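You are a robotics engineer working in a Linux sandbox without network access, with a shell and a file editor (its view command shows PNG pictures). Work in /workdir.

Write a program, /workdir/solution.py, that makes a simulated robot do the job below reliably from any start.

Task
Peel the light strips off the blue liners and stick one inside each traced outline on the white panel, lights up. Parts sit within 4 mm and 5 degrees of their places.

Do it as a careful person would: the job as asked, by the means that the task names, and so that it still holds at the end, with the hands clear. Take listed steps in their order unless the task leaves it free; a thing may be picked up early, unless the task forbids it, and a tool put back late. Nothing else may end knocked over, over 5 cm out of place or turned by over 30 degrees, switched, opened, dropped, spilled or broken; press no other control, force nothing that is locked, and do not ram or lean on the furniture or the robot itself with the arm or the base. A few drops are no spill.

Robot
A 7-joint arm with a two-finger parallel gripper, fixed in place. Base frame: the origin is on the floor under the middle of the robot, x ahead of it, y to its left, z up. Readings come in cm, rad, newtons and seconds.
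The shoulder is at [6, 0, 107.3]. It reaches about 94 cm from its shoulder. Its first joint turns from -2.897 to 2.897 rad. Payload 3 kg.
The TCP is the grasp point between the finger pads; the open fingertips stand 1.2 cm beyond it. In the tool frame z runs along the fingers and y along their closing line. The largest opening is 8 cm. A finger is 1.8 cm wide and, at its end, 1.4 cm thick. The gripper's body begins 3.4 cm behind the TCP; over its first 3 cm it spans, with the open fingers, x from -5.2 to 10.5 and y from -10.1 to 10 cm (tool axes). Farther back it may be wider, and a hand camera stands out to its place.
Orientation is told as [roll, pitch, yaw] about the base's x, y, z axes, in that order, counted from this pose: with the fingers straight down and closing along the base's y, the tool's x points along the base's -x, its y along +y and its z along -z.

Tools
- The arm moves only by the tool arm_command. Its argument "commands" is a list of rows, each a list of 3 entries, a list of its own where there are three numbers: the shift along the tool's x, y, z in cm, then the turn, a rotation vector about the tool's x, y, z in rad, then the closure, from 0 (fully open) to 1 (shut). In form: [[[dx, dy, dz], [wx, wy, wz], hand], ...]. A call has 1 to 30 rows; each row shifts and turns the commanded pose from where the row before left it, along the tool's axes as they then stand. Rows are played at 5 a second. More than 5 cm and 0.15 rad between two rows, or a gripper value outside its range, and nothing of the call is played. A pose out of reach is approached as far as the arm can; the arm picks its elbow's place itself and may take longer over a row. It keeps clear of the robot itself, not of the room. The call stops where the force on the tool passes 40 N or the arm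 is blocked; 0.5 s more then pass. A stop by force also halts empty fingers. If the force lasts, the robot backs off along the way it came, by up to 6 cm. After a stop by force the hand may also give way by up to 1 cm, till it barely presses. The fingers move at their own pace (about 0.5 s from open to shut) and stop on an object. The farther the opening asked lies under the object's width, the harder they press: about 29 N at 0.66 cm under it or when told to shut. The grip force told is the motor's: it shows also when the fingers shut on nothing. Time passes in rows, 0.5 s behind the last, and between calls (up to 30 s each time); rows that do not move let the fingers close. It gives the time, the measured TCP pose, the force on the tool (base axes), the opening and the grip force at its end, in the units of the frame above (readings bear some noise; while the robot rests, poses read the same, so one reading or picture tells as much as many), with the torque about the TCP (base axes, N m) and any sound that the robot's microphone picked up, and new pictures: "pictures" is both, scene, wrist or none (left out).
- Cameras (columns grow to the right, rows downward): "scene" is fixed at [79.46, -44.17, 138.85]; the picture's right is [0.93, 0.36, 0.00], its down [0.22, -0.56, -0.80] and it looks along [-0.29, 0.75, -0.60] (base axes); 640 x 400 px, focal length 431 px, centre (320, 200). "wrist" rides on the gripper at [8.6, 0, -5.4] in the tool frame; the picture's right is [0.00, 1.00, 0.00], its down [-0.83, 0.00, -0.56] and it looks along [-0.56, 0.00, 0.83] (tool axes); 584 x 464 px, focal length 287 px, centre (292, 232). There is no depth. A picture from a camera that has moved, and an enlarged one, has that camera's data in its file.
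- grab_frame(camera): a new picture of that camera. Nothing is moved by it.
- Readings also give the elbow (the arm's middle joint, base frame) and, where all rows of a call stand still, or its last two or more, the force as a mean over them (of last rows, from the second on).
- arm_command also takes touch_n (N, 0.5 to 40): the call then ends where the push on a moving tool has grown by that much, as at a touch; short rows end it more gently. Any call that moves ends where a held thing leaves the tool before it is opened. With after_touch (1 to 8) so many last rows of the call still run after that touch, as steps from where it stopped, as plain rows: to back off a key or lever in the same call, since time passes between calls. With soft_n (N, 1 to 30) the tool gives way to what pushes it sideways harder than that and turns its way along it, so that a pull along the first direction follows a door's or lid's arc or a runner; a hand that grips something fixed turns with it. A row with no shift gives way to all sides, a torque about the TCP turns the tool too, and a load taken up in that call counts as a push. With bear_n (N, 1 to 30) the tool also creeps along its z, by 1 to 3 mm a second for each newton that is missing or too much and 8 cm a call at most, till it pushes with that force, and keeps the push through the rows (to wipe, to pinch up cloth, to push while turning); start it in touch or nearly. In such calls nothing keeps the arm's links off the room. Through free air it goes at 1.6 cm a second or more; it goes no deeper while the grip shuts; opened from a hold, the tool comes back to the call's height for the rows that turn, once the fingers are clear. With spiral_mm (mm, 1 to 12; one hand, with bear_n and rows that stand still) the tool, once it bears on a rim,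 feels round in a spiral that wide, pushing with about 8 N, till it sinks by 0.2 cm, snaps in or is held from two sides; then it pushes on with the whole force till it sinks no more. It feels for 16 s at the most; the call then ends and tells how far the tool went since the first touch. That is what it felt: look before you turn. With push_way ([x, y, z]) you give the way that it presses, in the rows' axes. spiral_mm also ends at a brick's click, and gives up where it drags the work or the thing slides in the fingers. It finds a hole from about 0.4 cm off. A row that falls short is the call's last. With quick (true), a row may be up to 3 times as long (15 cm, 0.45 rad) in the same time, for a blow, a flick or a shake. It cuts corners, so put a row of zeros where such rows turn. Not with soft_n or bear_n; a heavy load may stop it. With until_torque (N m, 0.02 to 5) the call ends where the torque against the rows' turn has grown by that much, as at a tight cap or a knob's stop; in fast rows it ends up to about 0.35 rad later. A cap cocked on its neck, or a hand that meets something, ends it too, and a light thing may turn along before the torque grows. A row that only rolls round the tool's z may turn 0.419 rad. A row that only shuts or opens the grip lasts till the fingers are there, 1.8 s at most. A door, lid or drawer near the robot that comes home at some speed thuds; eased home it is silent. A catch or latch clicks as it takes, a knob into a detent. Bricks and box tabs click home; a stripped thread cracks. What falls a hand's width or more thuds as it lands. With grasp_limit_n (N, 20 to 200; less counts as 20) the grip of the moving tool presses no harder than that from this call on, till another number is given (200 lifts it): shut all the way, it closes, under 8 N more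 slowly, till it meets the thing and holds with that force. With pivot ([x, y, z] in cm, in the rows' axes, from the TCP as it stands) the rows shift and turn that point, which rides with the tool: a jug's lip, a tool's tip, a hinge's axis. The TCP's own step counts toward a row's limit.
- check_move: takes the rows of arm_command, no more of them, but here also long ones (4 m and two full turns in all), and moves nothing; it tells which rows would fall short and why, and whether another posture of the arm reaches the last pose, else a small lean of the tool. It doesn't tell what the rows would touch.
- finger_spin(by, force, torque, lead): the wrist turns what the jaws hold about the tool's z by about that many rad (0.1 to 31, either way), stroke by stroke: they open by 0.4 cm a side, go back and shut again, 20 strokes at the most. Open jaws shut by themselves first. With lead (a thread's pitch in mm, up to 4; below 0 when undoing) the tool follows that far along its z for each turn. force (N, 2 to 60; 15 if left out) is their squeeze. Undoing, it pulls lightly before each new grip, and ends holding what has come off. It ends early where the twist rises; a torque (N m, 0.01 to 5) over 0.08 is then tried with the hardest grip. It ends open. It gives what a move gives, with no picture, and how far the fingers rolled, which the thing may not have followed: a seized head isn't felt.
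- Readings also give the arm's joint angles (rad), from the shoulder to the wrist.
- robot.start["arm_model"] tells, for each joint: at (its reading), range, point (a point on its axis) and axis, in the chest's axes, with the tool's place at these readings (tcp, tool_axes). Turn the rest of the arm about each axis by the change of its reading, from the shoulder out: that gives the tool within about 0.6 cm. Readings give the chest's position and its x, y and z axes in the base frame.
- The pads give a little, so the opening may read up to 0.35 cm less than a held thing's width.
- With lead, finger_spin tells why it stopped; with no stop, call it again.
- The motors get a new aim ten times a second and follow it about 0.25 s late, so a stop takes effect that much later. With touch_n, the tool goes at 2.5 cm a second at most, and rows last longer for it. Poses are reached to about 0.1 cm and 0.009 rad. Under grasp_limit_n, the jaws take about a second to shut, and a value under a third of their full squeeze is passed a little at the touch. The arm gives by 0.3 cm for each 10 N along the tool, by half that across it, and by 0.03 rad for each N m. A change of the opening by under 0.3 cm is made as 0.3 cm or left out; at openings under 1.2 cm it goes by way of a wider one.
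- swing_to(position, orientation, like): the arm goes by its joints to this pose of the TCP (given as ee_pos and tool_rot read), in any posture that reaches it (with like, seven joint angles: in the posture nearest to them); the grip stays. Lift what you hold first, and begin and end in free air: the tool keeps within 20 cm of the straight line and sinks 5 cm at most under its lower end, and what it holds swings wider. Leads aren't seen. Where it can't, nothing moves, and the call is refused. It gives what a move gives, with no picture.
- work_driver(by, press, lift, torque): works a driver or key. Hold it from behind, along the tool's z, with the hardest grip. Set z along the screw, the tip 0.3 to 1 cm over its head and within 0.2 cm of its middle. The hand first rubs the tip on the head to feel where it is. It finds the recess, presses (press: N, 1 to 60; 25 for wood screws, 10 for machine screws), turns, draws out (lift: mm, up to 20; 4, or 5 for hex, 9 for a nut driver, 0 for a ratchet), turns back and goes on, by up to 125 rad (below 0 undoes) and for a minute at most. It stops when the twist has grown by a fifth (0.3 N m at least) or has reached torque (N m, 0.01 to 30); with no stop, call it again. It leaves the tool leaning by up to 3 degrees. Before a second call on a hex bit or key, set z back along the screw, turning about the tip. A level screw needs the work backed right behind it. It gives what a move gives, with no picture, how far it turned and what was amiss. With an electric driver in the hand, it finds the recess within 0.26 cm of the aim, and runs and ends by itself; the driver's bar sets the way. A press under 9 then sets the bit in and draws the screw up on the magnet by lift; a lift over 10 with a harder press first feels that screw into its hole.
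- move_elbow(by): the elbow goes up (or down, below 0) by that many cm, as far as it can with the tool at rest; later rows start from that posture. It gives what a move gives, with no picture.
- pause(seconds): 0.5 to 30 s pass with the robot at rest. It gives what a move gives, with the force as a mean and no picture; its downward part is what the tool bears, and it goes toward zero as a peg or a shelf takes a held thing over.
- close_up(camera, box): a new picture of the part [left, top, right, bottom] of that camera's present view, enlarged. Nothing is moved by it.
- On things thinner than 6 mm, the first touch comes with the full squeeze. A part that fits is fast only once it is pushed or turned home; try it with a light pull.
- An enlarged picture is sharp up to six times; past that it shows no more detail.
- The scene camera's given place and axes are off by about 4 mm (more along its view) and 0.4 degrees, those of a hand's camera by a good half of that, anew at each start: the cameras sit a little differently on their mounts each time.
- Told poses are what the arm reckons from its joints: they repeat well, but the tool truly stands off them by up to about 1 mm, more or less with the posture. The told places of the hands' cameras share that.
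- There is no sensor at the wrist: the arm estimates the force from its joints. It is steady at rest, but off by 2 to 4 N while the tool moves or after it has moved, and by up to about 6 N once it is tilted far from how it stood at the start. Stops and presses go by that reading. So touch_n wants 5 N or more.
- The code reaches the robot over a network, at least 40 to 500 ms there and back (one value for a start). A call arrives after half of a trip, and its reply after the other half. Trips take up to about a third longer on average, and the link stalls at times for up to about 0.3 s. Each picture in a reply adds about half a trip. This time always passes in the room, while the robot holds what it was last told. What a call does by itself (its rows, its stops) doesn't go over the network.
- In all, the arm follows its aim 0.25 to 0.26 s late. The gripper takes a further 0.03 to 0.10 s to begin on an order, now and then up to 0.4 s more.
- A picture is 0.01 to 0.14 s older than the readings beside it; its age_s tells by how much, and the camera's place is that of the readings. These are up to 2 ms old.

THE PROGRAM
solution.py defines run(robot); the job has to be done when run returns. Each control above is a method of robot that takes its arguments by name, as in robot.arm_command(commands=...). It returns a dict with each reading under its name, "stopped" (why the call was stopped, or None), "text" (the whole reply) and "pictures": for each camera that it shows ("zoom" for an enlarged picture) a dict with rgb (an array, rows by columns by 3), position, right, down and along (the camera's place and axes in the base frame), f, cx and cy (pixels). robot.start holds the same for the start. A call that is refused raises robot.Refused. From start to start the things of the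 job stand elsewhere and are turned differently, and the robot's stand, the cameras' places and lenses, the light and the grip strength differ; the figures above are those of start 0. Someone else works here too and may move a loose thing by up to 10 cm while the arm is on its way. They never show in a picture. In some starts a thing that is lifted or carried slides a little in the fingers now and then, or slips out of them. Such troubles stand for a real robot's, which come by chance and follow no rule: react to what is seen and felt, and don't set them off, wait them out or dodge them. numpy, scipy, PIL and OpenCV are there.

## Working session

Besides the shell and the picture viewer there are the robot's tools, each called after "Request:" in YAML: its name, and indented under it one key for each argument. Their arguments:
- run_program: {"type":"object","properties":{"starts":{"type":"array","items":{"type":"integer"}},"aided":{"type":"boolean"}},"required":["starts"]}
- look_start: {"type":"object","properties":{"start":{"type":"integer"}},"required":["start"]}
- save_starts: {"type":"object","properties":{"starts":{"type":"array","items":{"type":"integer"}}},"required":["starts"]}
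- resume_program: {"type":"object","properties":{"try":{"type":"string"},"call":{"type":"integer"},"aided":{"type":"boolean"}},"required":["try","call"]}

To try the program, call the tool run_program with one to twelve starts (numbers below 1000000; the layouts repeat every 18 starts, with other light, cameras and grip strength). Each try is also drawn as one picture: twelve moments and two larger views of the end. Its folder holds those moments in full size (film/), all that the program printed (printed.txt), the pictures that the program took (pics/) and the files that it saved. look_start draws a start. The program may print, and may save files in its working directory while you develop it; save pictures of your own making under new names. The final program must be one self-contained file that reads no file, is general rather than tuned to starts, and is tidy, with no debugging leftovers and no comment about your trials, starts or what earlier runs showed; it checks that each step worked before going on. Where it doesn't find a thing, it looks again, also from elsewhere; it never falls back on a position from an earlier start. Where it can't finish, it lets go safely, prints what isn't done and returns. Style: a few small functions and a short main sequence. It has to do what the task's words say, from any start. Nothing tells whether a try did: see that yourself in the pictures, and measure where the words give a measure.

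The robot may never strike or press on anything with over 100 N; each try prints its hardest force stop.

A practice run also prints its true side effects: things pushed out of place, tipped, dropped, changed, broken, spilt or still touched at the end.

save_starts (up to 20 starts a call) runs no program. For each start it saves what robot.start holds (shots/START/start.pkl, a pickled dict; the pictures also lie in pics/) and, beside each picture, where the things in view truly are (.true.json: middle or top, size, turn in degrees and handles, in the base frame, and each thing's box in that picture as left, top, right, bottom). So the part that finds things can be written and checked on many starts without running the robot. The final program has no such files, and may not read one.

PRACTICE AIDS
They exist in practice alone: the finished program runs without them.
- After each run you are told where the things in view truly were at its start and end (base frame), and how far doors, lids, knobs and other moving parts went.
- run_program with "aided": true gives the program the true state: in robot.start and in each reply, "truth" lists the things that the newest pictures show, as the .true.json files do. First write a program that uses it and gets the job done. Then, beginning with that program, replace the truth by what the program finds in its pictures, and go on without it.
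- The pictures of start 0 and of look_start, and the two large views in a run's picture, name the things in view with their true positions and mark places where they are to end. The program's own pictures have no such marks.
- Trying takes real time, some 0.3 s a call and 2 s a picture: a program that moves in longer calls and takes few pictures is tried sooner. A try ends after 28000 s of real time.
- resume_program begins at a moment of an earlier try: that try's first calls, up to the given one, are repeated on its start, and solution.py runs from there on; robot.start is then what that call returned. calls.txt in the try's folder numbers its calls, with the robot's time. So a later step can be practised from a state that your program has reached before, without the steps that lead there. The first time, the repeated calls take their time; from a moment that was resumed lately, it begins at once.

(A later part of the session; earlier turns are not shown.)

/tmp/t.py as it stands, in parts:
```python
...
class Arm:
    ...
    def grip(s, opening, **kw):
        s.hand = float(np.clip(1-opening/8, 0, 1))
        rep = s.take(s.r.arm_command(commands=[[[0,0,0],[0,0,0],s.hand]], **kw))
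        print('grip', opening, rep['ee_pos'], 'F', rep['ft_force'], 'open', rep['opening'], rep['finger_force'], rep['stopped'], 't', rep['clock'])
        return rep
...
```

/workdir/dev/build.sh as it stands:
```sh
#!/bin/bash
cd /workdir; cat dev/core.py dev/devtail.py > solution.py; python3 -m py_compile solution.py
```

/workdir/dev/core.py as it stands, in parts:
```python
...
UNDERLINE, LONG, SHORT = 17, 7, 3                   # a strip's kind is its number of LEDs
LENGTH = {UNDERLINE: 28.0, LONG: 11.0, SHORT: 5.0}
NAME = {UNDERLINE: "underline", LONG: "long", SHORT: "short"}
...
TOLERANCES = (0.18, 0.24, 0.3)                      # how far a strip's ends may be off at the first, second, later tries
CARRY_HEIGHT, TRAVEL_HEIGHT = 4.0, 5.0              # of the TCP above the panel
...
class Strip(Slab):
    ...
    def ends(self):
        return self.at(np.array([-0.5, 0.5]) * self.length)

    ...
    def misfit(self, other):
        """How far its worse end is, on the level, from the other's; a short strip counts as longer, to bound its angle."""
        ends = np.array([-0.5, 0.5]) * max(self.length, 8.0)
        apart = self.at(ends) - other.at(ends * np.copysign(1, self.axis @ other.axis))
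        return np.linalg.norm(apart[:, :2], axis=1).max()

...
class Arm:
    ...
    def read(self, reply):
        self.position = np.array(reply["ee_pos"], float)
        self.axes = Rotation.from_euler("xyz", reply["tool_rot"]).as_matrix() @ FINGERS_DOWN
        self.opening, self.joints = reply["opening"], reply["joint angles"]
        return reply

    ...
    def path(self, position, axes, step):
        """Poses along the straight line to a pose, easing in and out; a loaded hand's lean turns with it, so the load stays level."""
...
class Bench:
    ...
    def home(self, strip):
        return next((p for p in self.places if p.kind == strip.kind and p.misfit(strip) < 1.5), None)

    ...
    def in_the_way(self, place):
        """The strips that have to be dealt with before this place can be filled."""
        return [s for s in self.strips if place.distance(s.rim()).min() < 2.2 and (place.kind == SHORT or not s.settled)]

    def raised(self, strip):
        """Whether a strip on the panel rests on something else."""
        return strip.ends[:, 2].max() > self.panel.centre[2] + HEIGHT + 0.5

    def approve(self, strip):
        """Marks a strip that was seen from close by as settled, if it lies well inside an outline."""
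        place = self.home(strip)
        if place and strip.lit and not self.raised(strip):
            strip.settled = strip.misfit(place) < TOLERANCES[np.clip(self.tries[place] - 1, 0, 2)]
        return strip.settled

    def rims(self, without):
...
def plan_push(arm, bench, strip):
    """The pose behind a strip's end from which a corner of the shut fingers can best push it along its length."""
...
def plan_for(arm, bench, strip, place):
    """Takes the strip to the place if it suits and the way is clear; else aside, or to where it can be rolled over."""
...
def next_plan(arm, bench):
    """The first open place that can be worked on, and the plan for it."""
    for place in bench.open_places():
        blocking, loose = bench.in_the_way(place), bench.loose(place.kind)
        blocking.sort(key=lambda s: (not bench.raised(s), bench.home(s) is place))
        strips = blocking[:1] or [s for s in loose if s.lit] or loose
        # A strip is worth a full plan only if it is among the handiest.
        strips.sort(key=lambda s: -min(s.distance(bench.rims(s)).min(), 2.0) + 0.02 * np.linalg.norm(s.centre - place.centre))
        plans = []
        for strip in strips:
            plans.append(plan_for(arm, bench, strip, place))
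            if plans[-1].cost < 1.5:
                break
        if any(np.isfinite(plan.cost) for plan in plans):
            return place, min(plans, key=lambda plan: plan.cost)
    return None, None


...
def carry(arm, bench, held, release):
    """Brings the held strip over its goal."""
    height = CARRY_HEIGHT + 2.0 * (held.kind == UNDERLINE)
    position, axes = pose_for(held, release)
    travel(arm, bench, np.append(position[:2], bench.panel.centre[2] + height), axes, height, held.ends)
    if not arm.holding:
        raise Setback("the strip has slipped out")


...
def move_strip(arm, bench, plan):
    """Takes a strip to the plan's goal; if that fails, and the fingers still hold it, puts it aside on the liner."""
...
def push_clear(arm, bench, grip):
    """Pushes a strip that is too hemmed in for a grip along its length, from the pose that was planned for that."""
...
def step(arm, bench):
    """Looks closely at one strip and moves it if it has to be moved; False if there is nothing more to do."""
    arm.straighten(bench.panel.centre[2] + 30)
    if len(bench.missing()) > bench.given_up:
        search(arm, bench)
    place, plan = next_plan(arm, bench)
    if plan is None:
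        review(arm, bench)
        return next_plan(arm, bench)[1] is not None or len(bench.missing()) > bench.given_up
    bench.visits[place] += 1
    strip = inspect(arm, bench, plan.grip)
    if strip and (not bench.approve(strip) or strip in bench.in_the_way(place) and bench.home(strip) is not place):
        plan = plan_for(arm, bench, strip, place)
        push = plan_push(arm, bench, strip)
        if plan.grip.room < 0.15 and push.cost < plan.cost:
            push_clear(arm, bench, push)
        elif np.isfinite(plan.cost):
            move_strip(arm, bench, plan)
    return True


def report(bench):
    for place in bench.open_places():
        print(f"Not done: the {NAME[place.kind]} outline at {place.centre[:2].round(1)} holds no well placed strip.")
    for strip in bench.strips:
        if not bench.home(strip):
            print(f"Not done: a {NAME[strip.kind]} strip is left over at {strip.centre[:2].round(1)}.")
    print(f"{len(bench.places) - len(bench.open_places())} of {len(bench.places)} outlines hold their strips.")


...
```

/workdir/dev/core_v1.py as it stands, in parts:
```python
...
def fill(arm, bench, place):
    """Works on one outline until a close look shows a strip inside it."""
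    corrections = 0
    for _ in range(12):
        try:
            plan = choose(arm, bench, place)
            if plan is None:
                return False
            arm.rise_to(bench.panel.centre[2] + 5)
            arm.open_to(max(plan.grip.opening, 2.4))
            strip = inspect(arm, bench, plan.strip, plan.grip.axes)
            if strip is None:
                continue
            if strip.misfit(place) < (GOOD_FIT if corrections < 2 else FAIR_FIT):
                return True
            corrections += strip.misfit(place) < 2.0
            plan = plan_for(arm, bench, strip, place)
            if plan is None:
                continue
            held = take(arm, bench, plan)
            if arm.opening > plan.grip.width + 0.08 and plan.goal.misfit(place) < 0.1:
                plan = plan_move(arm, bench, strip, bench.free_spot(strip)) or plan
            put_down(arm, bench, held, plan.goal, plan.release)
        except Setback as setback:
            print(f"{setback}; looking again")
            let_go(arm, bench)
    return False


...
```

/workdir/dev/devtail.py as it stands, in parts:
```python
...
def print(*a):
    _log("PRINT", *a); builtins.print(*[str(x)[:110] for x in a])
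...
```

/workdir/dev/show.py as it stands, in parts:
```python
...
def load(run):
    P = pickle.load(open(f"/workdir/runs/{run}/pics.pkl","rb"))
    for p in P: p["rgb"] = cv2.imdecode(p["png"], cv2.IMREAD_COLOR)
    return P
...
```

```bash
cd /workdir && cat dev/brief.sh; bash dev/brief.sh 024_start54 200 400 170; echo; bash dev/brief.sh 024_start55 85 130 170; echo;  bash dev/brief.sh 024_start70 130 170 170; cat dev/show.py
```

```text
#!/bin/bash
# brief.sh RUN FROM TO : short log
awk -F'[][ ]' -v a=${2:-0} -v b=${3:-99999} '$2>=a && $2<=b' /workdir/runs/$1/log.txt | grep -v "  cmd\|  PLACE\|  STRIP\|HELD [0-9]" | sed -E 's/ +\| err.*tilt/ T/; s/ slope -?0\.[0-9]//g; s/ [0-9]+s\]/]/; s/ room 0.6//g; s/ pitch 0 roll 0//; s/ offset -?0.0//; s/([0-9]\.[0-9])[0-9]/\1/g; s/ +/ /g; s/ yaw / /g; s/ cpu.*//' | cut -c1-${4:-130}
[211] INSPECT 7[69.3 36.8 75.9 ] -135.0 lit T 0 misfit 0.0 map 13 
[214] INSPECT 3[73.4 17.0 75.4] -31.5 slope 2.5 lit T 5 misfit 11.1 map 13 
[214] TAKE 3[73.4 17.0 75.4] -31.5 slope 2.5 cost 0.8 side goal ASIDE 3[33.9 43.2 75.2] -45.0
[232] INSPECT 3[34.2 42.9 75.2] 135.4 lit T 0 misfit 40.8 map 13 
[232] TAKE 3[34.2 42.9 75.2] 135.4 cost 2.8 ends pitch -8 roll 0 goal PLACE 3[78.8 34.3 75.9] 135.5
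[251] INSPECT 3[78.8 34.4 75.9 ] -44.2 lit T 0 misfit 0.1 map 13 
[255] INSPECT 3[23.2 46.8 75.0] -127.0 lit T 32 misfit 57.1 map 13 
[255] TAKE 3[23.2 46.8 75.0] -127.0 cost 0.6 side goal PLACE 3[75.3 30.8 75.9] 135.0
[263] HELD None slid None None
[275] PRINT the strip's lights are not seen between the fingers; looking again
[279] INSPECT 3[81.1 25.1 74.8] -150.3 lit T 0 misfit 11.1 map 13 
[279] PUSH 3[78.3 22.2 74.8] 29.7 cost -1.2
[294] INSPECT 3[84.0 27.3 74.9] -141.4 lit T 0 misfit 12.1 map 13 
[294] TAKE 3[84.0 27.3 74.9] -141.4 cost 6.6 side room 0.2 offset -0.5 pitch -16 roll 0 goal PLACE 3[75.3 30.8 75.9] 135.0
[314] INSPECT 3[75.2 30.5 75.9] -44.3 lit T 0 misfit 0.4 map 13 
[314] TAKE 3[75.2 30.5 75.9] -44.3 cost 0.7 side goal PLACE 3[75.3 30.8 75.9] -45.0
[333] INSPECT 3[75.3 30.8 75.9] -44.9 lit T 0 misfit 0.0 map 13 
[336] INSPECT 3[33.9 43.2 75.2] 134.5 lit T 0 misfit 41.1 map 13 
[336] TAKE 3[33.9 43.2 75.2] 134.5 cost 0.9 side goal PLACE 3[71.9 27.4 75.9] 135.0
[355] INSPECT 3[71.9 27.4 75.9] -44.5 lit T 0 misfit 0.0 map 13 
[358] INSPECT 7[57.2 23.7 75.1] -127.7 lit T 0 misfit 17.9 map 13 
[358] TAKE 7[57.2 23.7 75.1] -127.7 cost 1.2 side offset -2.5 goal PLACE 7[72.8 33.3 75.9] -135.0
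[366] STRAY 1
[381] PRINT the arm did not reach its aim; looking again
[385] INSPECT 7[33.9 43.1 75.2] 135.1 lit T 0 misfit 25.9 map 13 
[385] TAKE 7[33.9 43.1 75.2] 135.1 cost 1.9 side offset 2.5 goal PLACE 7[72.8 33.3 75.9] 45.0

[101] INSPECT 7[41.1 51.3 75.9] -119.2 lit T 0 misfit 0.1 map 13 
[107] INSPECT None None misfit None map 12 expected 7[37.8 54.6 76.0] -150.5
[107] SEARCH for [7]
[111] SEARCH ended [] []
[115] INSPECT 7[33.3 50.8 75.9] -150.2 lit T 0 misfit 5.8 map 13 
[115] TAKE 7[33.3 50.8 75.9] -150.2 cost 2.6 side room 0.5 offset 2.0 goal PLACE 7[37.8 54.5 76. ] -150.8 room 0.2

[145] INSPECT 7[62.6 50.4 75.7] -135.0 lit T 0 misfit 0.1 map 13 
[151] INSPECT None None misfit None map 13 expected 7[54.9 58.3 75.7] 60.8
[154] INSPECT 7[52.3 54.3 75.7] 60.6 lit T 0 misfit 4.7 map 13 
[154] TAKE 7[52.3 54.3 75.7] 60.6 cost 4.3 side room 0.2 offset 2.0 goal PLACE 7[55. 58.2 75.8] 60.8 room 0.2
import pickle, sys, cv2, numpy as np
def load(run):
    P = pickle.load(open(f"/workdir/runs/{run}/pics.pkl","rb"))
    for p in P: p["rgb"] = cv2.imdecode(p["png"], cv2.IMREAD_COLOR)
    return P
if __name__ == "__main__":
    P = load(sys.argv[1]); calls = [int(a) for a in sys.argv[2:]]
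    ims = []
    for c in calls:
        p = min(P, key=lambda p: abs(p["call"]-c)); im = p["rgb"][..., ::-1].copy()
        cv2.putText(im, str(p["call"]), (5,20), 0, 0.7, (0,0,255), 2); ims.append(im)
    while len(ims) % 2: ims.append(ims[0]*0)
    cv2.imwrite("/workdir/dev/view.png", np.vstack([np.hstack(ims[i:i+2]) for i in range(0,len(ims),2)]))
```

```bash
cd /workdir && bash dev/brief.sh 024_start55 30 116 170; echo;  bash dev/brief.sh 024_start70 60 156 170; python3 - <<'E'
import sys; sys.path.insert(0,'dev')
from show import load
import numpy as np
for run,xy in (("024_start55",(37.8,54.6)),("024_start70",(54.9,58.3))):
    for p in load(run):
        T=p["truth"]
        if not T: continue
        T=T if isinstance(T,list) else T["things"]
        near=[(np.round(t["centre"],1).tolist(),t["yaw"]) for t in T if abs(t["size"][0]-11)<.1 and np.hypot(t["centre"][0]-xy[0],t["centre"][1]-xy[1])<7]
        if 40<p["call"]<160: print(run,p["call"],near)
E
```

```text
[34] SURVEY
[38] INSPECT 7[28.2 35.1 75.2] 44.9 lit T 0 misfit 20.7 map 13 
[38] TAKE 7[28.2 35.1 75.2] 44.9 cost 0.1 side goal PLACE 7[34.6 57.8 76. ] 61.0
[57] INSPECT 7[34.5 57.7 75.9] -119.3 lit T 0 misfit 0.0 map 13 
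[60] INSPECT 7[31.1 32.1 75.2] 45.0 lit T 0 misfit 21.0 map 13 
[60] TAKE 7[31.1 32.1 75.2] 45.0 cost 0.2 side goal PLACE 7[37.8 54.5 76. ] 29.2
[79] INSPECT 7[37.8 54.6 76.0] -150.5 lit T 0 misfit 0.0 map 13 
[82] INSPECT 7[34.1 29.1 75.2] 44.9 lit T 0 misfit 20.5 map 13 
[82] TAKE 7[34.1 29.1 75.2] 44.9 cost 0.1 side goal PLACE 7[41.1 51.3 76. ] 60.9
[101] INSPECT 7[41.1 51.3 75.9] -119.2 lit T 0 misfit 0.1 map 13 
[107] INSPECT None None misfit None map 12 expected 7[37.8 54.6 76.0] -150.5
[107] SEARCH for [7]
[111] SEARCH ended [] []
[115] INSPECT 7[33.3 50.8 75.9] -150.2 lit T 0 misfit 5.8 map 13 
[115] TAKE 7[33.3 50.8 75.9] -150.2 cost 2.6 side room 0.5 offset 2.0 goal PLACE 7[37.8 54.5 76. ] -150.8 room 0.2

[60] INSPECT 7[39.9 44.2 75.1] 46.1 lit T 0 misfit 20.8 map 13 
[60] TAKE 7[39.9 44.2 75.1] 46.1 cost 0.2 side goal PLACE 7[51.7 61.4 75.8] 28.9
[79] INSPECT 7[51.8 61.5 75.7] 28.7 lit T 0 misfit 0.0 map 13 
[82] INSPECT 7[32.0 39.9 74.8] -40.5 lit T 0 misfit 34.2 map 13 
[82] TAKE 7[32.0 39.9 74.8] -40.5 cost 0.6 side goal PLACE 7[55. 58.2 75.8] -119.2
[101] INSPECT 7[54.9 58.3 75.7] 60.8 lit T 0 misfit 0.0 map 13 
[104] INSPECT 7[56.9 27.3 75.0] 44.9 lit T 0 misfit 20.5 map 13 
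[104] TAKE 7[56.9 27.3 75.0] 44.9 cost 0.2 side goal PLACE 7[58.2 55. 75.8] 29.1
[123] INSPECT 7[58.1 55.0 75.7] 29.5 lit T 0 misfit 0.1 map 13 
[126] INSPECT 7[59.9 24.3 75.0] 45.0 lit T 0 misfit 20.5 map 13 
[126] TAKE 7[59.9 24.3 75.0] 45.0 cost 0.1 side goal PLACE 7[62.8 50.3 75.8] 44.8
[145] INSPECT 7[62.6 50.4 75.7] -135.0 lit T 0 misfit 0.1 map 13 
[151] INSPECT None None misfit None map 13 expected 7[54.9 58.3 75.7] 60.8
[154] INSPECT 7[52.3 54.3 75.7] 60.6 lit T 0 misfit 4.7 map 13 
[154] TAKE 7[52.3 54.3 75.7] 60.6 cost 4.3 side room 0.2 offset 2.0 goal PLACE 7[55. 58.2 75.8] 60.8 room 0.2
024_start55 46 [([34.4, 57.8, 78.0], 61.0)]
024_start55 57 [([34.4, 57.8, 75.5], 61.0)]
024_start55 60 [([34.4, 57.8, 75.5], 61.0)]
024_start55 68 [([34.4, 57.8, 75.5], 61.0), ([37.8, 54.6, 77.8], 29.0)]
024_start55 79 [([34.4, 57.8, 75.5], 61.0), ([37.7, 54.6, 75.5], 30.0)]
024_start55 82 [([34.4, 57.8, 75.5], 61.0), ([37.7, 54.6, 75.5], 30.0)]
024_start55 90 [([34.4, 57.8, 75.5], 61.0), ([41.0, 51.2, 78.2], 61.0), ([37.7, 54.6, 75.5], 30.0)]
024_start55 101 [([34.4, 57.8, 75.5], 61.0), ([41.0, 51.4, 75.5], 61.0), ([33.2, 50.8, 75.5], 30.0)]
024_start55 104 [([34.4, 57.8, 75.5], 61.0), ([41.0, 51.4, 75.5], 61.0), ([33.2, 50.8, 75.5], 30.0)]
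024_start55 107 [([34.4, 57.8, 75.5], 61.0), ([41.0, 51.4, 75.5], 61.0), ([33.2, 50.8, 75.5], 30.0)]
024_start55 111 [([34.4, 57.8, 75.5], 61.0), ([41.0, 51.4, 75.5], 61.0), ([33.2, 50.8, 75.5], 30.0)]
024_start55 115 [([34.4, 57.8, 75.5], 61.0), ([41.0, 51.4, 75.5], 61.0), ([33.2, 50.8, 75.5], 30.0)]
024_start55 124 [([34.4, 57.8, 75.5], 61.0), ([41.0, 51.4, 75.5], 61.0), ([37.7, 54.6, 77.9], 29.0)]
024_start55 135 [([34.4, 57.8, 75.5], 61.0), ([41.0, 51.4, 75.5], 61.0), ([37.8, 54.6, 75.5], 29.0)]
024_start55 138 [([34.4, 57.8, 75.5], 61.0), ([41.0, 51.4, 75.5], 61.0), ([37.8, 54.6, 75.5], 29.0)]
024_start55 146 [([34.4, 57.8, 75.5], 61.0), ([41.0, 51.4, 75.5], 61.0), ([37.8, 54.6, 75.5], 29.0)]
024_start55 157 [([34.4, 57.8, 75.5], 61.0), ([41.0, 51.4, 75.5], 61.0), ([37.8, 54.6, 75.5], 29.0)]
024_start70 46 []
024_start70 57 []
024_start70 60 []
024_start70 68 [([51.7, 61.5, 77.9], 29.0)]
024_start70 79 [([51.8, 61.6, 75.5], 29.0)]
024_start70 82 [([51.8, 61.6, 75.5], 29.0)]
024_start70 90 [([54.9, 58.4, 77.7], 61.0), ([51.8, 61.6, 75.5], 29.0)]
024_start70 101 [([55.0, 58.4, 75.5], 61.0), ([51.8, 61.6, 75.5], 29.0)]
024_start70 104 [([55.0, 58.4, 75.5], 61.0), ([51.8, 61.6, 75.5], 29.0)]
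024_start70 112 [([55.0, 58.4, 75.5], 61.0), ([51.8, 61.6, 75.5], 29.0), ([58.3, 55.1, 78.1], 29.0)]
024_start70 123 [([52.4, 54.4, 75.5], 61.0), ([51.8, 61.6, 75.5], 29.0), ([58.3, 55.1, 75.5], 30.0)]
024_start70 126 [([52.4, 54.4, 75.5], 61.0), ([51.8, 61.6, 75.5], 29.0), ([58.3, 55.1, 75.5], 30.0)]
024_start70 134 [([52.4, 54.4, 75.5], 61.0), ([51.8, 61.6, 75.5], 29.0), ([58.3, 55.1, 75.5], 30.0)]
024_start70 145 [([52.4, 54.4, 75.5], 61.0), ([51.8, 61.6, 75.5], 29.0), ([58.3, 55.1, 75.5], 30.0)]
024_start70 148 [([52.4, 54.4, 75.5], 61.0), ([51.8, 61.6, 75.5], 29.0), ([58.3, 55.1, 75.5], 30.0)]
024_start70 151 [([52.4, 54.4, 75.5], 61.0), ([51.8, 61.6, 75.5], 29.0), ([58.3, 55.1, 75.5], 30.0)]
024_start70 154 [([52.4, 54.4, 75.5], 61.0), ([51.8, 61.6, 75.5], 29.0), ([58.3, 55.1, 75.5], 30.0)]
```

```bash
cd /workdir && awk -F'[][ ]' '$2>=88 && $2<=101' runs/024_start55/log.txt | cut -c1-175; echo; awk -F'[][ ]' '$2>=110 && $2<=123' runs/024_start70/log.txt | cut -c1-175; python3 dev/show.py 024_start55 90 101
```

```text
[88 133s]   cmd 7 [41.18, 51.28, 79.12] [0.007, -0.003, 1.059] F [-0.1, -2.2, 1.5] op 1.1 q [0.99, 0.646, -0.021, 1.923, 0.035, 0.571, -0.117] 
[90 135s] HELD 7[41.18 51.18 78.62] yaw 60.6 slope 0.2  | err [ 0.18 -0.02 -0.08] -0.4 tilt 1 slid [ 0.03 -0.04  0.03] [-0.    0.12 -0.04]
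[91 136s]   cmd 1 [41.08, 51.34, 78.03] [-0.005, 0.0, 1.068] F [0.5, -2.1, 2.0] op 1.1 q [1.0, 0.67, -0.028, 1.915, 0.023, 0.557, -0.11] 
[92 137s]   cmd 1 [41.16, 51.35, 77.92] [0.0, 0.007, 1.059] F [0.1, -1.4, 1.8] op 1.1 q [0.997, 0.675, -0.026, 1.908, 0.028, 0.567, -0.108] 
[93 140s]   cmd 11 [41.06, 51.44, 76.42] [0.0, 0.005, 1.059] F [-0.4, -1.5, 1.6] op 1.1 q [1.016, 0.709, -0.044, 1.895, 0.052, 0.545, -0.122] stopped in row 9: the force on th
[94 141s]   cmd 3 [41.2, 51.46, 76.43] [0.0, 0.005, 1.059] F [-0.6, -1.7, 2.1] op 1.1 q [1.014, 0.71, -0.042, 1.892, 0.052, 0.545, -0.124] stopped in row 3: the force on the t
[95 144s]   cmd 9 [41.15, 51.46, 76.42] [0.0, 0.005, 1.059] F [-0.2, -1.3, 1.9] op 1.1 q [1.014, 0.71, -0.042, 1.894, 0.051, 0.543, -0.122] 
[96 145s]   cmd 1 [41.15, 51.47, 76.43] [0.0, 0.005, 1.059] F [-0.3, -1.4, 1.8] op 2.02 q [1.014, 0.71, -0.042, 1.894, 0.051, 0.545, -0.122] 
[97 146s]   cmd 2 [41.13, 51.39, 79.98] [0.0, 0.005, 1.059] F [-0.1, -1.5, 1.9] op 2.02 q [1.014, 0.63, -0.044, 1.92, 0.044, 0.599, -0.117] 
[98 147s]   cmd 1 [41.14, 51.41, 79.99] [0.0, 0.005, 1.059] F [-0.2, -1.5, 2.0] op 2.42 q [1.014, 0.63, -0.042, 1.918, 0.044, 0.599, -0.117] 
[99 148s]   cmd 1 [41.11, 51.24, 82.54] [0.0, -0.007, 1.07] F [0.2, -0.8, 1.0] op 2.42 q [1.009, 0.571, -0.04, 1.946, 0.038, 0.618, -0.126] 
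[101 150s] INSPECT 7[41.19 51.38 75.96] yaw -119.2 slope -0.1 lit  | err [ 0.19 -0.02 -0.04] -0.2 tilt 0 misfit 0.13 map 13 

[110 148s]   cmd 8 [58.36, 55.02, 78.97] [0.005, 0.002, 0.502] F [-0.8, -0.6, 1.3] op 1.12 q [0.944, 1.056, -0.204, 1.166, 0.227, 0.941, 0.204] 
[112 149s] HELD 7[58.26 55.01 78.35] yaw 29.0 slope -0.1  | err [-0.04 -0.09 -0.25] -0.0 tilt 1 slid [0.01 0.06 0.01] [0.   0.08 0.03]
[113 150s]   cmd 1 [58.4, 54.98, 78.05] [0.002, -0.003, 0.504] F [0.1, 0.0, 1.9] op 1.12 q [0.942, 1.072, -0.202, 1.162, 0.225, 0.923, 0.204] 
[114 151s]   cmd 1 [58.28, 54.96, 77.9] [-0.007, -0.002, 0.513] F [-0.3, -0.6, 1.2] op 1.12 q [0.948, 1.073, -0.206, 1.162, 0.216, 0.925, 0.204] 
[115 153s]   cmd 11 [58.26, 54.96, 76.35] [-0.007, -0.002, 0.513] F [-0.5, -0.8, 2.7] op 1.12 q [0.944, 1.107, -0.201, 1.145, 0.218, 0.909, 0.204] stopped in row 10: the force
[116 155s]   cmd 3 [58.27, 54.99, 76.35] [-0.007, -0.002, 0.513] F [-0.6, -0.4, 3.0] op 1.12 q [0.942, 1.107, -0.199, 1.143, 0.216, 0.911, 0.206] stopped in row 3: the force o
[117 157s]   cmd 9 [58.29, 55.01, 76.34] [-0.007, -0.003, 0.513] F [-0.4, -0.4, 2.7] op 1.12 q [0.942, 1.108, -0.199, 1.141, 0.216, 0.911, 0.206] 
[118 158s]   cmd 1 [58.29, 55.0, 76.34] [-0.007, -0.002, 0.513] F [-0.4, -0.3, 1.6] op 2.02 q [0.942, 1.108, -0.199, 1.141, 0.216, 0.911, 0.206] 
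[119 159s]   cmd 2 [58.25, 54.99, 79.83] [-0.007, -0.002, 0.513] F [-0.4, -1.2, 0.2] op 2.02 q [0.948, 1.035, -0.202, 1.182, 0.206, 0.944, 0.208] 
[120 160s]   cmd 1 [58.26, 55.02, 79.85] [-0.007, -0.003, 0.513] F [-0.2, -1.1, 0.1] op 2.41 q [0.948, 1.035, -0.202, 1.18, 0.206, 0.944, 0.208] 
[121 161s]   cmd 1 [58.31, 55.0, 82.29] [0.004, 0.003, 0.505] F [0.1, 0.5, 0.4] op 2.41 q [0.942, 0.993, -0.201, 1.19, 0.208, 0.981, 0.211] 
[123 162s] INSPECT 7[58.19 55.03 75.76] yaw 29.5 slope -0.2 lit  | err [-0.11 -0.07 -0.24] -0.5 tilt 0 misfit 0.1 map 13 
```

View /workdir/dev/view.png

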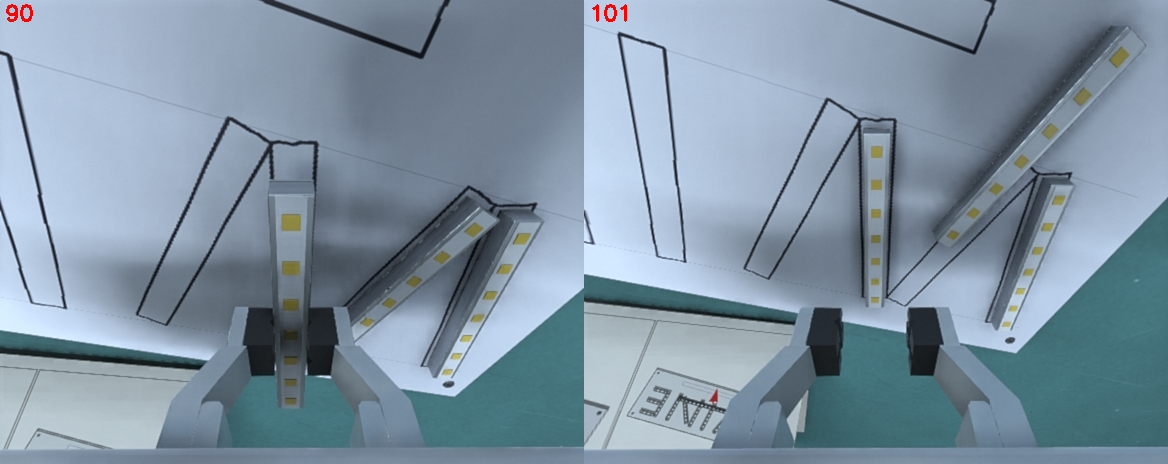

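```bash
cd /workdir && awk -F'[][ ]' '$2>=255 && $2<=275' runs/024_start54/log.txt | cut -c1-200; echo; awk -F'[][ ]' '$2>=358 && $2<=385' runs/024_start54/log.txt | cut -c1-260; python3 dev/show.py 024_start54 255 263 279 366
```

```text
[255 413s] INSPECT 3[23.26 46.82 75.01] yaw -127.0 slope -0.4 lit  | err [-0.24  0.12 -0.19] 0.0 tilt 32 misfit 57.15 map 13 
[255 413s] TAKE 3[23.26 46.82 75.01] yaw -127.0 slope -0.4 cost 0.6 side room 0.6 offset 0.0 pitch 0 roll 0 goal PLACE 3[75.38 30.89 75.95] yaw 135.0 slope 0.0 room 0.6
[256 415s]   cmd 1 [23.22, 46.84, 77.91] [0.002, 0.005, 0.93] F [0.7, -0.2, 0.9] op 2.41 q [0.855, 0.469, 0.307, 2.356, -0.386, 0.365, 0.562] 
[257 416s]   cmd 1 [23.25, 46.81, 77.04] [-0.005, 0.002, 0.921] F [-0.2, 0.8, 0.9] op 2.41 q [0.883, 0.492, 0.278, 2.349, -0.408, 0.346, 0.595] 
[258 418s]   cmd 7 [23.22, 46.78, 75.75] [-0.005, 0.002, 0.921] F [0.5, -0.5, 1.7] op 2.41 q [0.902, 0.525, 0.253, 2.339, -0.429, 0.321, 0.611] 
[259 420s]   cmd 1 [23.22, 46.78, 75.76] [-0.005, 0.002, 0.921] F [0.5, -0.4, 1.7] op 1.4 q [0.902, 0.525, 0.253, 2.339, -0.429, 0.321, 0.611] 
[260 421s]   cmd 2 [23.26, 46.8, 78.86] [-0.005, 0.002, 0.921] F [0.2, 0.6, 1.0] op 1.4 q [0.855, 0.443, 0.312, 2.365, -0.377, 0.38, 0.569] 
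[261 425s]   cmd 16 [75.37, 31.09, 78.95] [0.007, 0.012, -0.784] F [0.0, -0.7, -0.1] op 1.4 q [0.461, 1.047, -0.063, 1.166, 0.087, 0.93, 1.161] 
[263 426s] HELD None  slid None None
[264 430s]   cmd 12 [33.96, 43.42, 79.02] [-0.002, 0.005, -0.792] F [0.2, -0.7, 0.2] op 1.4 q [1.04, 0.443, -0.037, 2.321, 0.058, 0.379, 1.747] 
[265 432s]   cmd 1 [33.83, 43.31, 77.54] [0.0, 0.007, -0.792] F [-0.2, 0.5, -0.2] op 1.4 q [1.009, 0.478, -0.007, 2.318, 0.03, 0.346, 1.768] 
[266 433s]   cmd 1 [33.95, 43.28, 77.45] [-0.002, 0.007, -0.794] F [0.6, 0.6, 0.0] op 1.4 q [1.005, 0.482, -0.007, 2.314, 0.03, 0.346, 1.765] 
[267 435s]   cmd 11 [33.93, 43.3, 76.02] [-0.002, 0.007, -0.793] F [1.0, -1.3, 0.4] op 1.37 q [1.007, 0.52, -0.007, 2.302, 0.031, 0.318, 1.765] stopped in row 9: the force on the tool changed by as mu
[268 437s]   cmd 4 [33.92, 43.3, 75.74] [0.0, 0.007, -0.793] F [0.0, -0.9, 1.0] op 1.12 q [1.007, 0.529, -0.007, 2.3, 0.033, 0.312, 1.763] stopped in row 4: the force on the tool changed by as much as
[269 439s]   cmd 2 [33.93, 43.28, 75.72] [0.0, 0.01, -0.792] F [0.3, -0.9, 0.8] op 1.12 q [1.002, 0.529, -0.002, 2.3, 0.037, 0.311, 1.759] stopped in row 2: the force on the tool changed by as much as
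[270 440s]   cmd 1 [33.91, 43.3, 75.73] [0.0, 0.01, -0.792] F [0.2, -0.9, 0.7] op 2.02 q [1.002, 0.529, -0.002, 2.3, 0.035, 0.311, 1.759] 
[271 442s]   cmd 5 [33.96, 43.2, 86.91] [0.0, 0.008, -0.792] F [0.1, -0.6, -0.9] op 2.02 q [1.009, 0.241, -0.014, 2.351, 0.024, 0.55, 1.768] 
[272 444s]   cmd 1 [33.97, 43.21, 86.91] [0.0, 0.008, -0.792] F [0.8, -0.6, 0.1] op 7.99 q [1.009, 0.241, -0.012, 2.351, 0.024, 0.548, 1.768] 
[273 447s]   cmd 13 [74.12, 30.26, 93.36] [0.004, 0.004, 0.607] F [0.3, 0.8, 1.4] op 7.99 q [0.37, 0.77, 0.068, 1.276, -0.049, 1.101, -0.166] 
[275 449s] PRINT the strip's lights are not seen between the fingers; looking again

[358 583s] INSPECT 7[57.23 23.73 75.19] yaw -127.7 slope -0.5 lit  | err [-0.07 -0.07 -0.11] 0.3 tilt 0 misfit 17.94 map 13 
[358 583s] TAKE 7[57.23 23.73 75.19] yaw -127.7 slope -0.5 cost 1.2 side room 0.6 offset -2.5 pitch 0 roll 0 goal PLACE 7[72.88 33.33 75.95] yaw -135.0 slope -0.0 room 0.6
[359 585s]   cmd 2 [58.7, 25.74, 77.91] [0.0, 0.0, 0.914] F [1.4, -0.6, 0.2] op 2.41 q [0.361, 0.602, 0.087, 2.056, -0.105, 0.489, -0.387] 
[360 586s]   cmd 1 [58.81, 25.73, 77.11] [0.0, -0.002, 0.914] F [0.0, -0.6, 0.5] op 2.41 q [0.363, 0.623, 0.086, 2.047, -0.106, 0.475, -0.387] 
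[361 588s]   cmd 7 [58.74, 25.68, 75.65] [0.0, 0.0, 0.914] F [0.0, 0.7, 1.7] op 2.41 q [0.365, 0.656, 0.08, 2.039, -0.112, 0.45, -0.384] 
[362 590s]   cmd 1 [58.66, 25.62, 75.62] [0.002, 0.002, 0.913] F [-1.4, -1.4, 1.7] op 1.12 q [0.365, 0.654, 0.08, 2.04, -0.112, 0.452, -0.384] 
[363 591s]   cmd 2 [58.72, 25.65, 78.95] [0.0, 0.0, 0.915] F [1.2, 1.6, 0.9] op 1.08 q [0.354, 0.578, 0.093, 2.063, -0.105, 0.506, -0.391] 
[364 593s]   cmd 5 [74.62, 34.98, 78.91] [0.0, 0.012, 0.778] F [0.9, -0.8, 0.6] op 1.08 q [0.431, 1.105, 0.066, 1.056, -0.075, 0.995, -0.276] 
[366 594s] HELD 7[72.84 33.2  77.24] yaw -135.6 slope -13.1  | err [-0.16 -0.2  -0.06] 0.4 tilt 14 slid [ 0.13 -0.03  1.29] [-1.69  0.27 13.23]
[366 594s] STRAY 1
[367 597s]   cmd 3 [74.62, 35.17, 78.98] [0.002, 0.164, 0.787] F [1.2, -0.1, 0.6] op 1.08 q [0.476, 1.415, 0.033, 0.452, -0.079, 1.433, -0.286] 
[368 598s]   cmd 1 [74.54, 35.07, 78.94] [0.003, 0.164, 0.787] F [0.4, -0.8, 0.6] op 1.08 q [0.476, 1.47, 0.035, 0.353, -0.08, 1.477, -0.288] 
[369 599s]   cmd 1 [74.45, 35.09, 78.97] [-0.002, 0.171, 0.794] F [0.9, -0.3, -0.2] op 1.08 q [0.48, 1.459, 0.031, 0.37, -0.086, 1.475, -0.293] 
[370 604s]   cmd 16 [32.3, 45.06, 79.12] [0.007, 0.005, 2.349] F [0.1, 0.0, 0.5] op 1.08 q [0.716, 0.473, 0.29, 2.288, -0.328, 0.426, -1.073] 
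[371 605s]   cmd 1 [32.21, 44.91, 77.31] [-0.007, 0.014, 2.36] F [0.6, 0.8, 4.1] op 1.08 q [0.75, 0.513, 0.25, 2.286, -0.379, 0.375, -1.037] 
[372 606s]   cmd 1 [32.2, 44.89, 77.09] [-0.002, 0.009, 2.36] F [-1.2, 0.0, 3.7] op 1.08 q [0.745, 0.522, 0.253, 2.283, -0.375, 0.375, -1.044] 
[373 608s]   cmd 11 [32.26, 44.85, 76.5] [-0.002, 0.006, 2.36] F [0.5, 0.2, 1.4] op 1.08 q [0.744, 0.536, 0.25, 2.278, -0.379, 0.365, -1.044] stopped in row 5: the force on the tool changed by as much as was asked; the commanded pose now lies on the row's line
[374 609s]   cmd 8 [32.27, 44.9, 76.31] [-0.002, 0.006, 2.36] F [0.5, 0.7, 3.1] op 1.08 q [0.747, 0.543, 0.248, 2.274, -0.382, 0.361, -1.04] stopped in row 3: the force on the tool changed by as much as was asked; the commanded pose now lies on the row's line,
[375 611s]   cmd 7 [32.26, 44.89, 76.3] [-0.002, 0.006, 2.36] F [-0.6, 0.3, 4.1] op 1.08 q [0.745, 0.543, 0.248, 2.274, -0.384, 0.361, -1.04] stopped in row 3: the force on the tool changed by as much as was asked; the commanded pose now lies on the row's line
[376 612s]   cmd 1 [32.27, 44.9, 76.3] [-0.002, 0.006, 2.36] F [-0.2, 0.5, 3.0] op 1.98 q [0.745, 0.543, 0.248, 2.274, -0.384, 0.361, -1.04] 
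[377 614s]   cmd 5 [32.23, 44.91, 86.93] [-0.002, 0.006, 2.36] F [1.2, -0.6, 0.9] op 1.98 q [0.625, 0.276, 0.405, 2.328, -0.211, 0.569, -1.166] 
[378 616s]   cmd 1 [32.21, 44.95, 86.93] [-0.002, 0.006, 2.36] F [1.4, -0.3, 1.0] op 7.99 q [0.625, 0.276, 0.405, 2.327, -0.211, 0.571, -1.164] 
[379 620s]   cmd 16 [73.18, 34.07, 93.56] [-0.002, 0.002, 0.625] F [-0.8, -1.2, 0.3] op 7.99 q [0.468, 0.798, 0.002, 1.22, -0.003, 1.126, -0.154] 
[381 622s] PRINT the arm did not reach its aim; looking again
[382 624s]   cmd 1 [73.16, 34.06, 93.52] [-0.003, 0.002, 0.627] F [-1.2, -0.6, 0.3] op 2.38 q [0.469, 0.796, 0.002, 1.223, -0.005, 1.122, -0.155] 
[383 628s]   cmd 13 [33.94, 43.27, 81.89] [0.0, 0.006, -0.787] F [-0.7, 1.8, 1.5] op 2.38 q [1.155, 0.368, -0.145, 2.339, 0.133, 0.442, 1.688] 
[385 629s] INSPECT 7[33.95 43.1  75.24] yaw 135.1 slope 0.1 lit  | err [-0.05 -0.1  -0.06] 0.1 tilt 0 misfit 25.96 map 13 
[385 629s] TAKE 7[33.95 43.1  75.24] yaw 135.1 slope 0.1 cost 1.9 side room 0.6 offset 2.5 pitch 0 roll 0 goal PLACE 7[72.88 33.33 75.95] yaw 45.0 slope 0.0 room 0.6
```

View /workdir/dev/view.png

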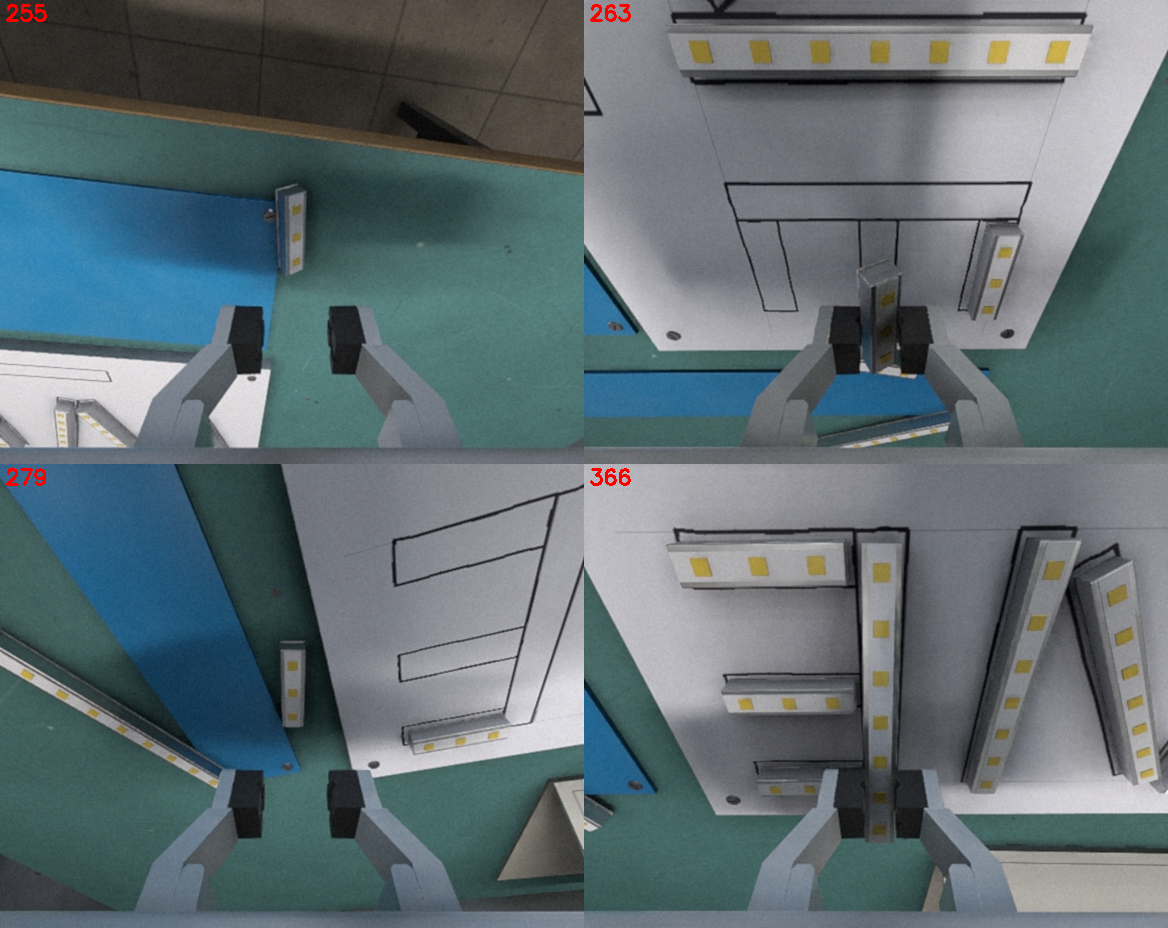

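```bash
cd /workdir && cp dev/core.py dev/core_v4.py && python3 - <<'E'
p='dev/core.py'; s=open(p).read()
def sub(a,b):
    global s
    assert s.count(a)==1,(s.count(a),a)
    s=s.replace(a,b)
sub('''    def approve(self, strip):
        """Marks a strip that was seen from close by as settled, if it lies well inside an outline."""
        place = self.home(strip)
        if place and strip.lit and not self.raised(strip):
            strip.settled = strip.misfit(place) < TOLERANCES[np.clip(self.tries[place] - 1, 0, 2)]
        return strip.settled
''','''    def well_placed(self, strip):
        """Whether a strip lies flat and lights up inside an outline."""
        place = self.home(strip)
        if not place or not strip.lit or self.raised(strip):
            return False
        return strip.misfit(place) < TOLERANCES[np.clip(self.tries[place] - 1, 0, 2)]
''')
sub('''        blocking.sort(key=lambda s: (not bench.raised(s), bench.home(s) is place))
''','''        # First what lies on top, then what may only need a look, then what does not belong here.
        blocking.sort(key=lambda s: (not bench.raised(s), s.settled or not bench.well_placed(s), bench.home(s) is place))
''')
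sub('''    if strip and (not bench.approve(strip) or strip in bench.in_the_way(place) and bench.home(strip) is not place):
        plan = plan_for(arm, bench, strip, place)
        push = plan_push(arm, bench, strip)
        if plan.grip.room < 0.15 and push.cost < plan.cost:
            push_clear(arm, bench, push)
        elif np.isfinite(plan.cost):
            move_strip(arm, bench, plan)
    return True
''','''    if strip is None:
        return True
    strip.settled = bench.well_placed(strip)
    if not strip.settled or (strip in bench.in_the_way(place) and bench.home(strip) is not place):
        plan, push = plan_for(arm, bench, strip, place), plan_push(arm, bench, strip)
        if plan.grip.room < 0.15 and push.cost < plan.cost:
            push_clear(arm, bench, push)
        elif np.isfinite(plan.cost):
            move_strip(arm, bench, plan)
    return True
''')
sub('''    """Brings the held strip over its goal."""
    height = CARRY_HEIGHT + 2.0 * (held.kind == UNDERLINE)
''','''    """Brings the held strip over its goal; the farther an end sticks out, the higher, since it may droop."""
    height = CARRY_HEIGHT + 0.25 * max(np.abs(held.ends[:, 0]).max() - LENGTH[LONG] / 2, 0)
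''')
sub('''            print(f"Not done: a {NAME[strip.kind]} strip is left over at {strip.centre[:2].round(1)}.")''',
    '''            print(f"Not done: the {NAME[strip.kind]} strip at {strip.centre[:2].round(1)} is left over.")''')
open(p,'w').write(s)
E
awk 'length>120{print FILENAME": "FNR": "length}' dev/core.py | wc -l; awk 'length>125{print FNR": "length}' dev/core.py | tr '\n' ' '; python3 -m pyflakes dev/core.py 2>&1 | head; grep -n "approve" dev/*.py | grep -v core_v
```

```text
29
468: 126 557: 135 568: 134 577: 126 709: 129 767: 127 859: 127 879: 128 891: 126 925: 126 
python3.13: No module named pyflakes
```

```bash
cd /workdir && awk 'length>120{print FNR": "$0}' dev/core.py
```

```text
38: TOLERANCES = (0.18, 0.24, 0.3)                      # how far a strip's ends may be off at the first, second, later tries
139:         """How far its worse end is, on the level, from the other's; a short strip counts as longer, to bound its angle."""
383:     count, labels = cv2.connectedComponents((cv2.distanceTransform(white, cv2.DIST_L2, 5) * step > inset).astype(np.uint8))
465:                 outline = replace(shifted(x), length=place.length + 2 * OUTLINE_MARGIN, width=WIDTH + 2 * OUTLINE_MARGIN)
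468:             best = minimize(faintness, simplex[0], method="Nelder-Mead", options={"initial_simplex": simplex, "xatol": 0.003})
484:         rim = replace(place, length=place.length + 2 * OUTLINE_MARGIN, width=WIDTH + 2 * OUTLINE_MARGIN).rim() - HEIGHT * UP
501:             frame, inside = np.nan_to_num(sample(pic, edges, points)), np.nan_to_num(sample(pic, flaws, points), nan=1.0)
509:     """The best match that fits for a strip of this kind that shows its back or a side; None if none scores the least."""
557:         return WRIST_REACH[0] < np.linalg.norm(wrist) < WRIST_REACH[1] and TWIST_RANGE[0] < self.twist(position, axes) < TWIST_RANGE[1]
568:         """Poses along the straight line to a pose, easing in and out; a loaded hand's lean turns with it, so the load stays level."""
577:                  turn(turn(t * swing) @ (lean0 + t * (lean1 - lean0))) @ tool_axes(yaw0 + t * (yaw1 - yaw0))) for t in shares]
687:         """Whether a point is on the part of the table where strips can be, and no grip has failed there time and again."""
709:         """Takes in and gives the strips that a picture shows; of those it misses, settled ones are doubted, others forgotten."""
729:         return sorted((Counter(p.kind for p in self.places) - Counter(s.kind for s in self.strips)).elements(), reverse=True)
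744:         return [s for s in self.strips if place.distance(s.rim()).min() < 2.2 and (place.kind == SHORT or not s.settled)]
767:         return max(spots, key=lambda s: min(s.distance(others).min(), 4.0) - 0.05 * abs(np.hypot(*s.centre[:2]) - EASY_RADIUS))
786:     leds = leds[in_view(pic, leds, 15) & (due_areas(pic, leds) > 15) & (-rays[:, 2] > np.linalg.norm(rays[:, :2], axis=1))]
859:     grips = [grip_at(arm, bench, replace(goal, axis=sign * goal.axis), obstacles, replace(hold, roll=0.0)) for sign in (1, -1)]
879:                 plans.append(Plan(grip, release, cost + grip.cost + 20 * abs(roll) + 3 * bench.failures_at(grip.position, 1.2)))
891:         start = replace(ahead, centre=ahead.at(-strip.length / 2 - FINGER_HALF_WIDTH - 0.5, side * (FINGER_THICKNESS - 0.25)))
922:         blocking.sort(key=lambda s: (not bench.raised(s), s.settled or not bench.well_placed(s), bench.home(s) is place))
925:         strips.sort(key=lambda s: -min(s.distance(bench.rims(s)).min(), 2.0) + 0.02 * np.linalg.norm(s.centre - place.centre))
964:     """Finds the panel, the liner, the outlines and the strips, and calibrates the hand camera; `aside` shifts the views."""
1035:             bar = find_unlit(pic, bench, kind, lambda bar: area.distance(bar.centre) < 0 and bench.worth_a_look(bar), 0.42)
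1059:             bar = find_unlit(pic, bench, strip.kind, lambda bar: area.distance(bar.centre) < 0, 0.42 if strip.lit else 0.28)
1067:     """Looks at what seems left over, and over the whole panel, so that any strip that has left its outline is noticed."""
1127:     """Carries the strip over its goal and checks its seat in the fingers and the goal; gives its pose in the tool frame."""
1185:             (roll_over if bench.liner.distance(plan.release.strip.centre) > 0 else put_down)(arm, bench, held, plan.release)
1189:             aside = release_at(arm, bench, held.moved(arm.axes, trouble), spot, bench.obstacles(spot, held), plan.grip.hold)
```

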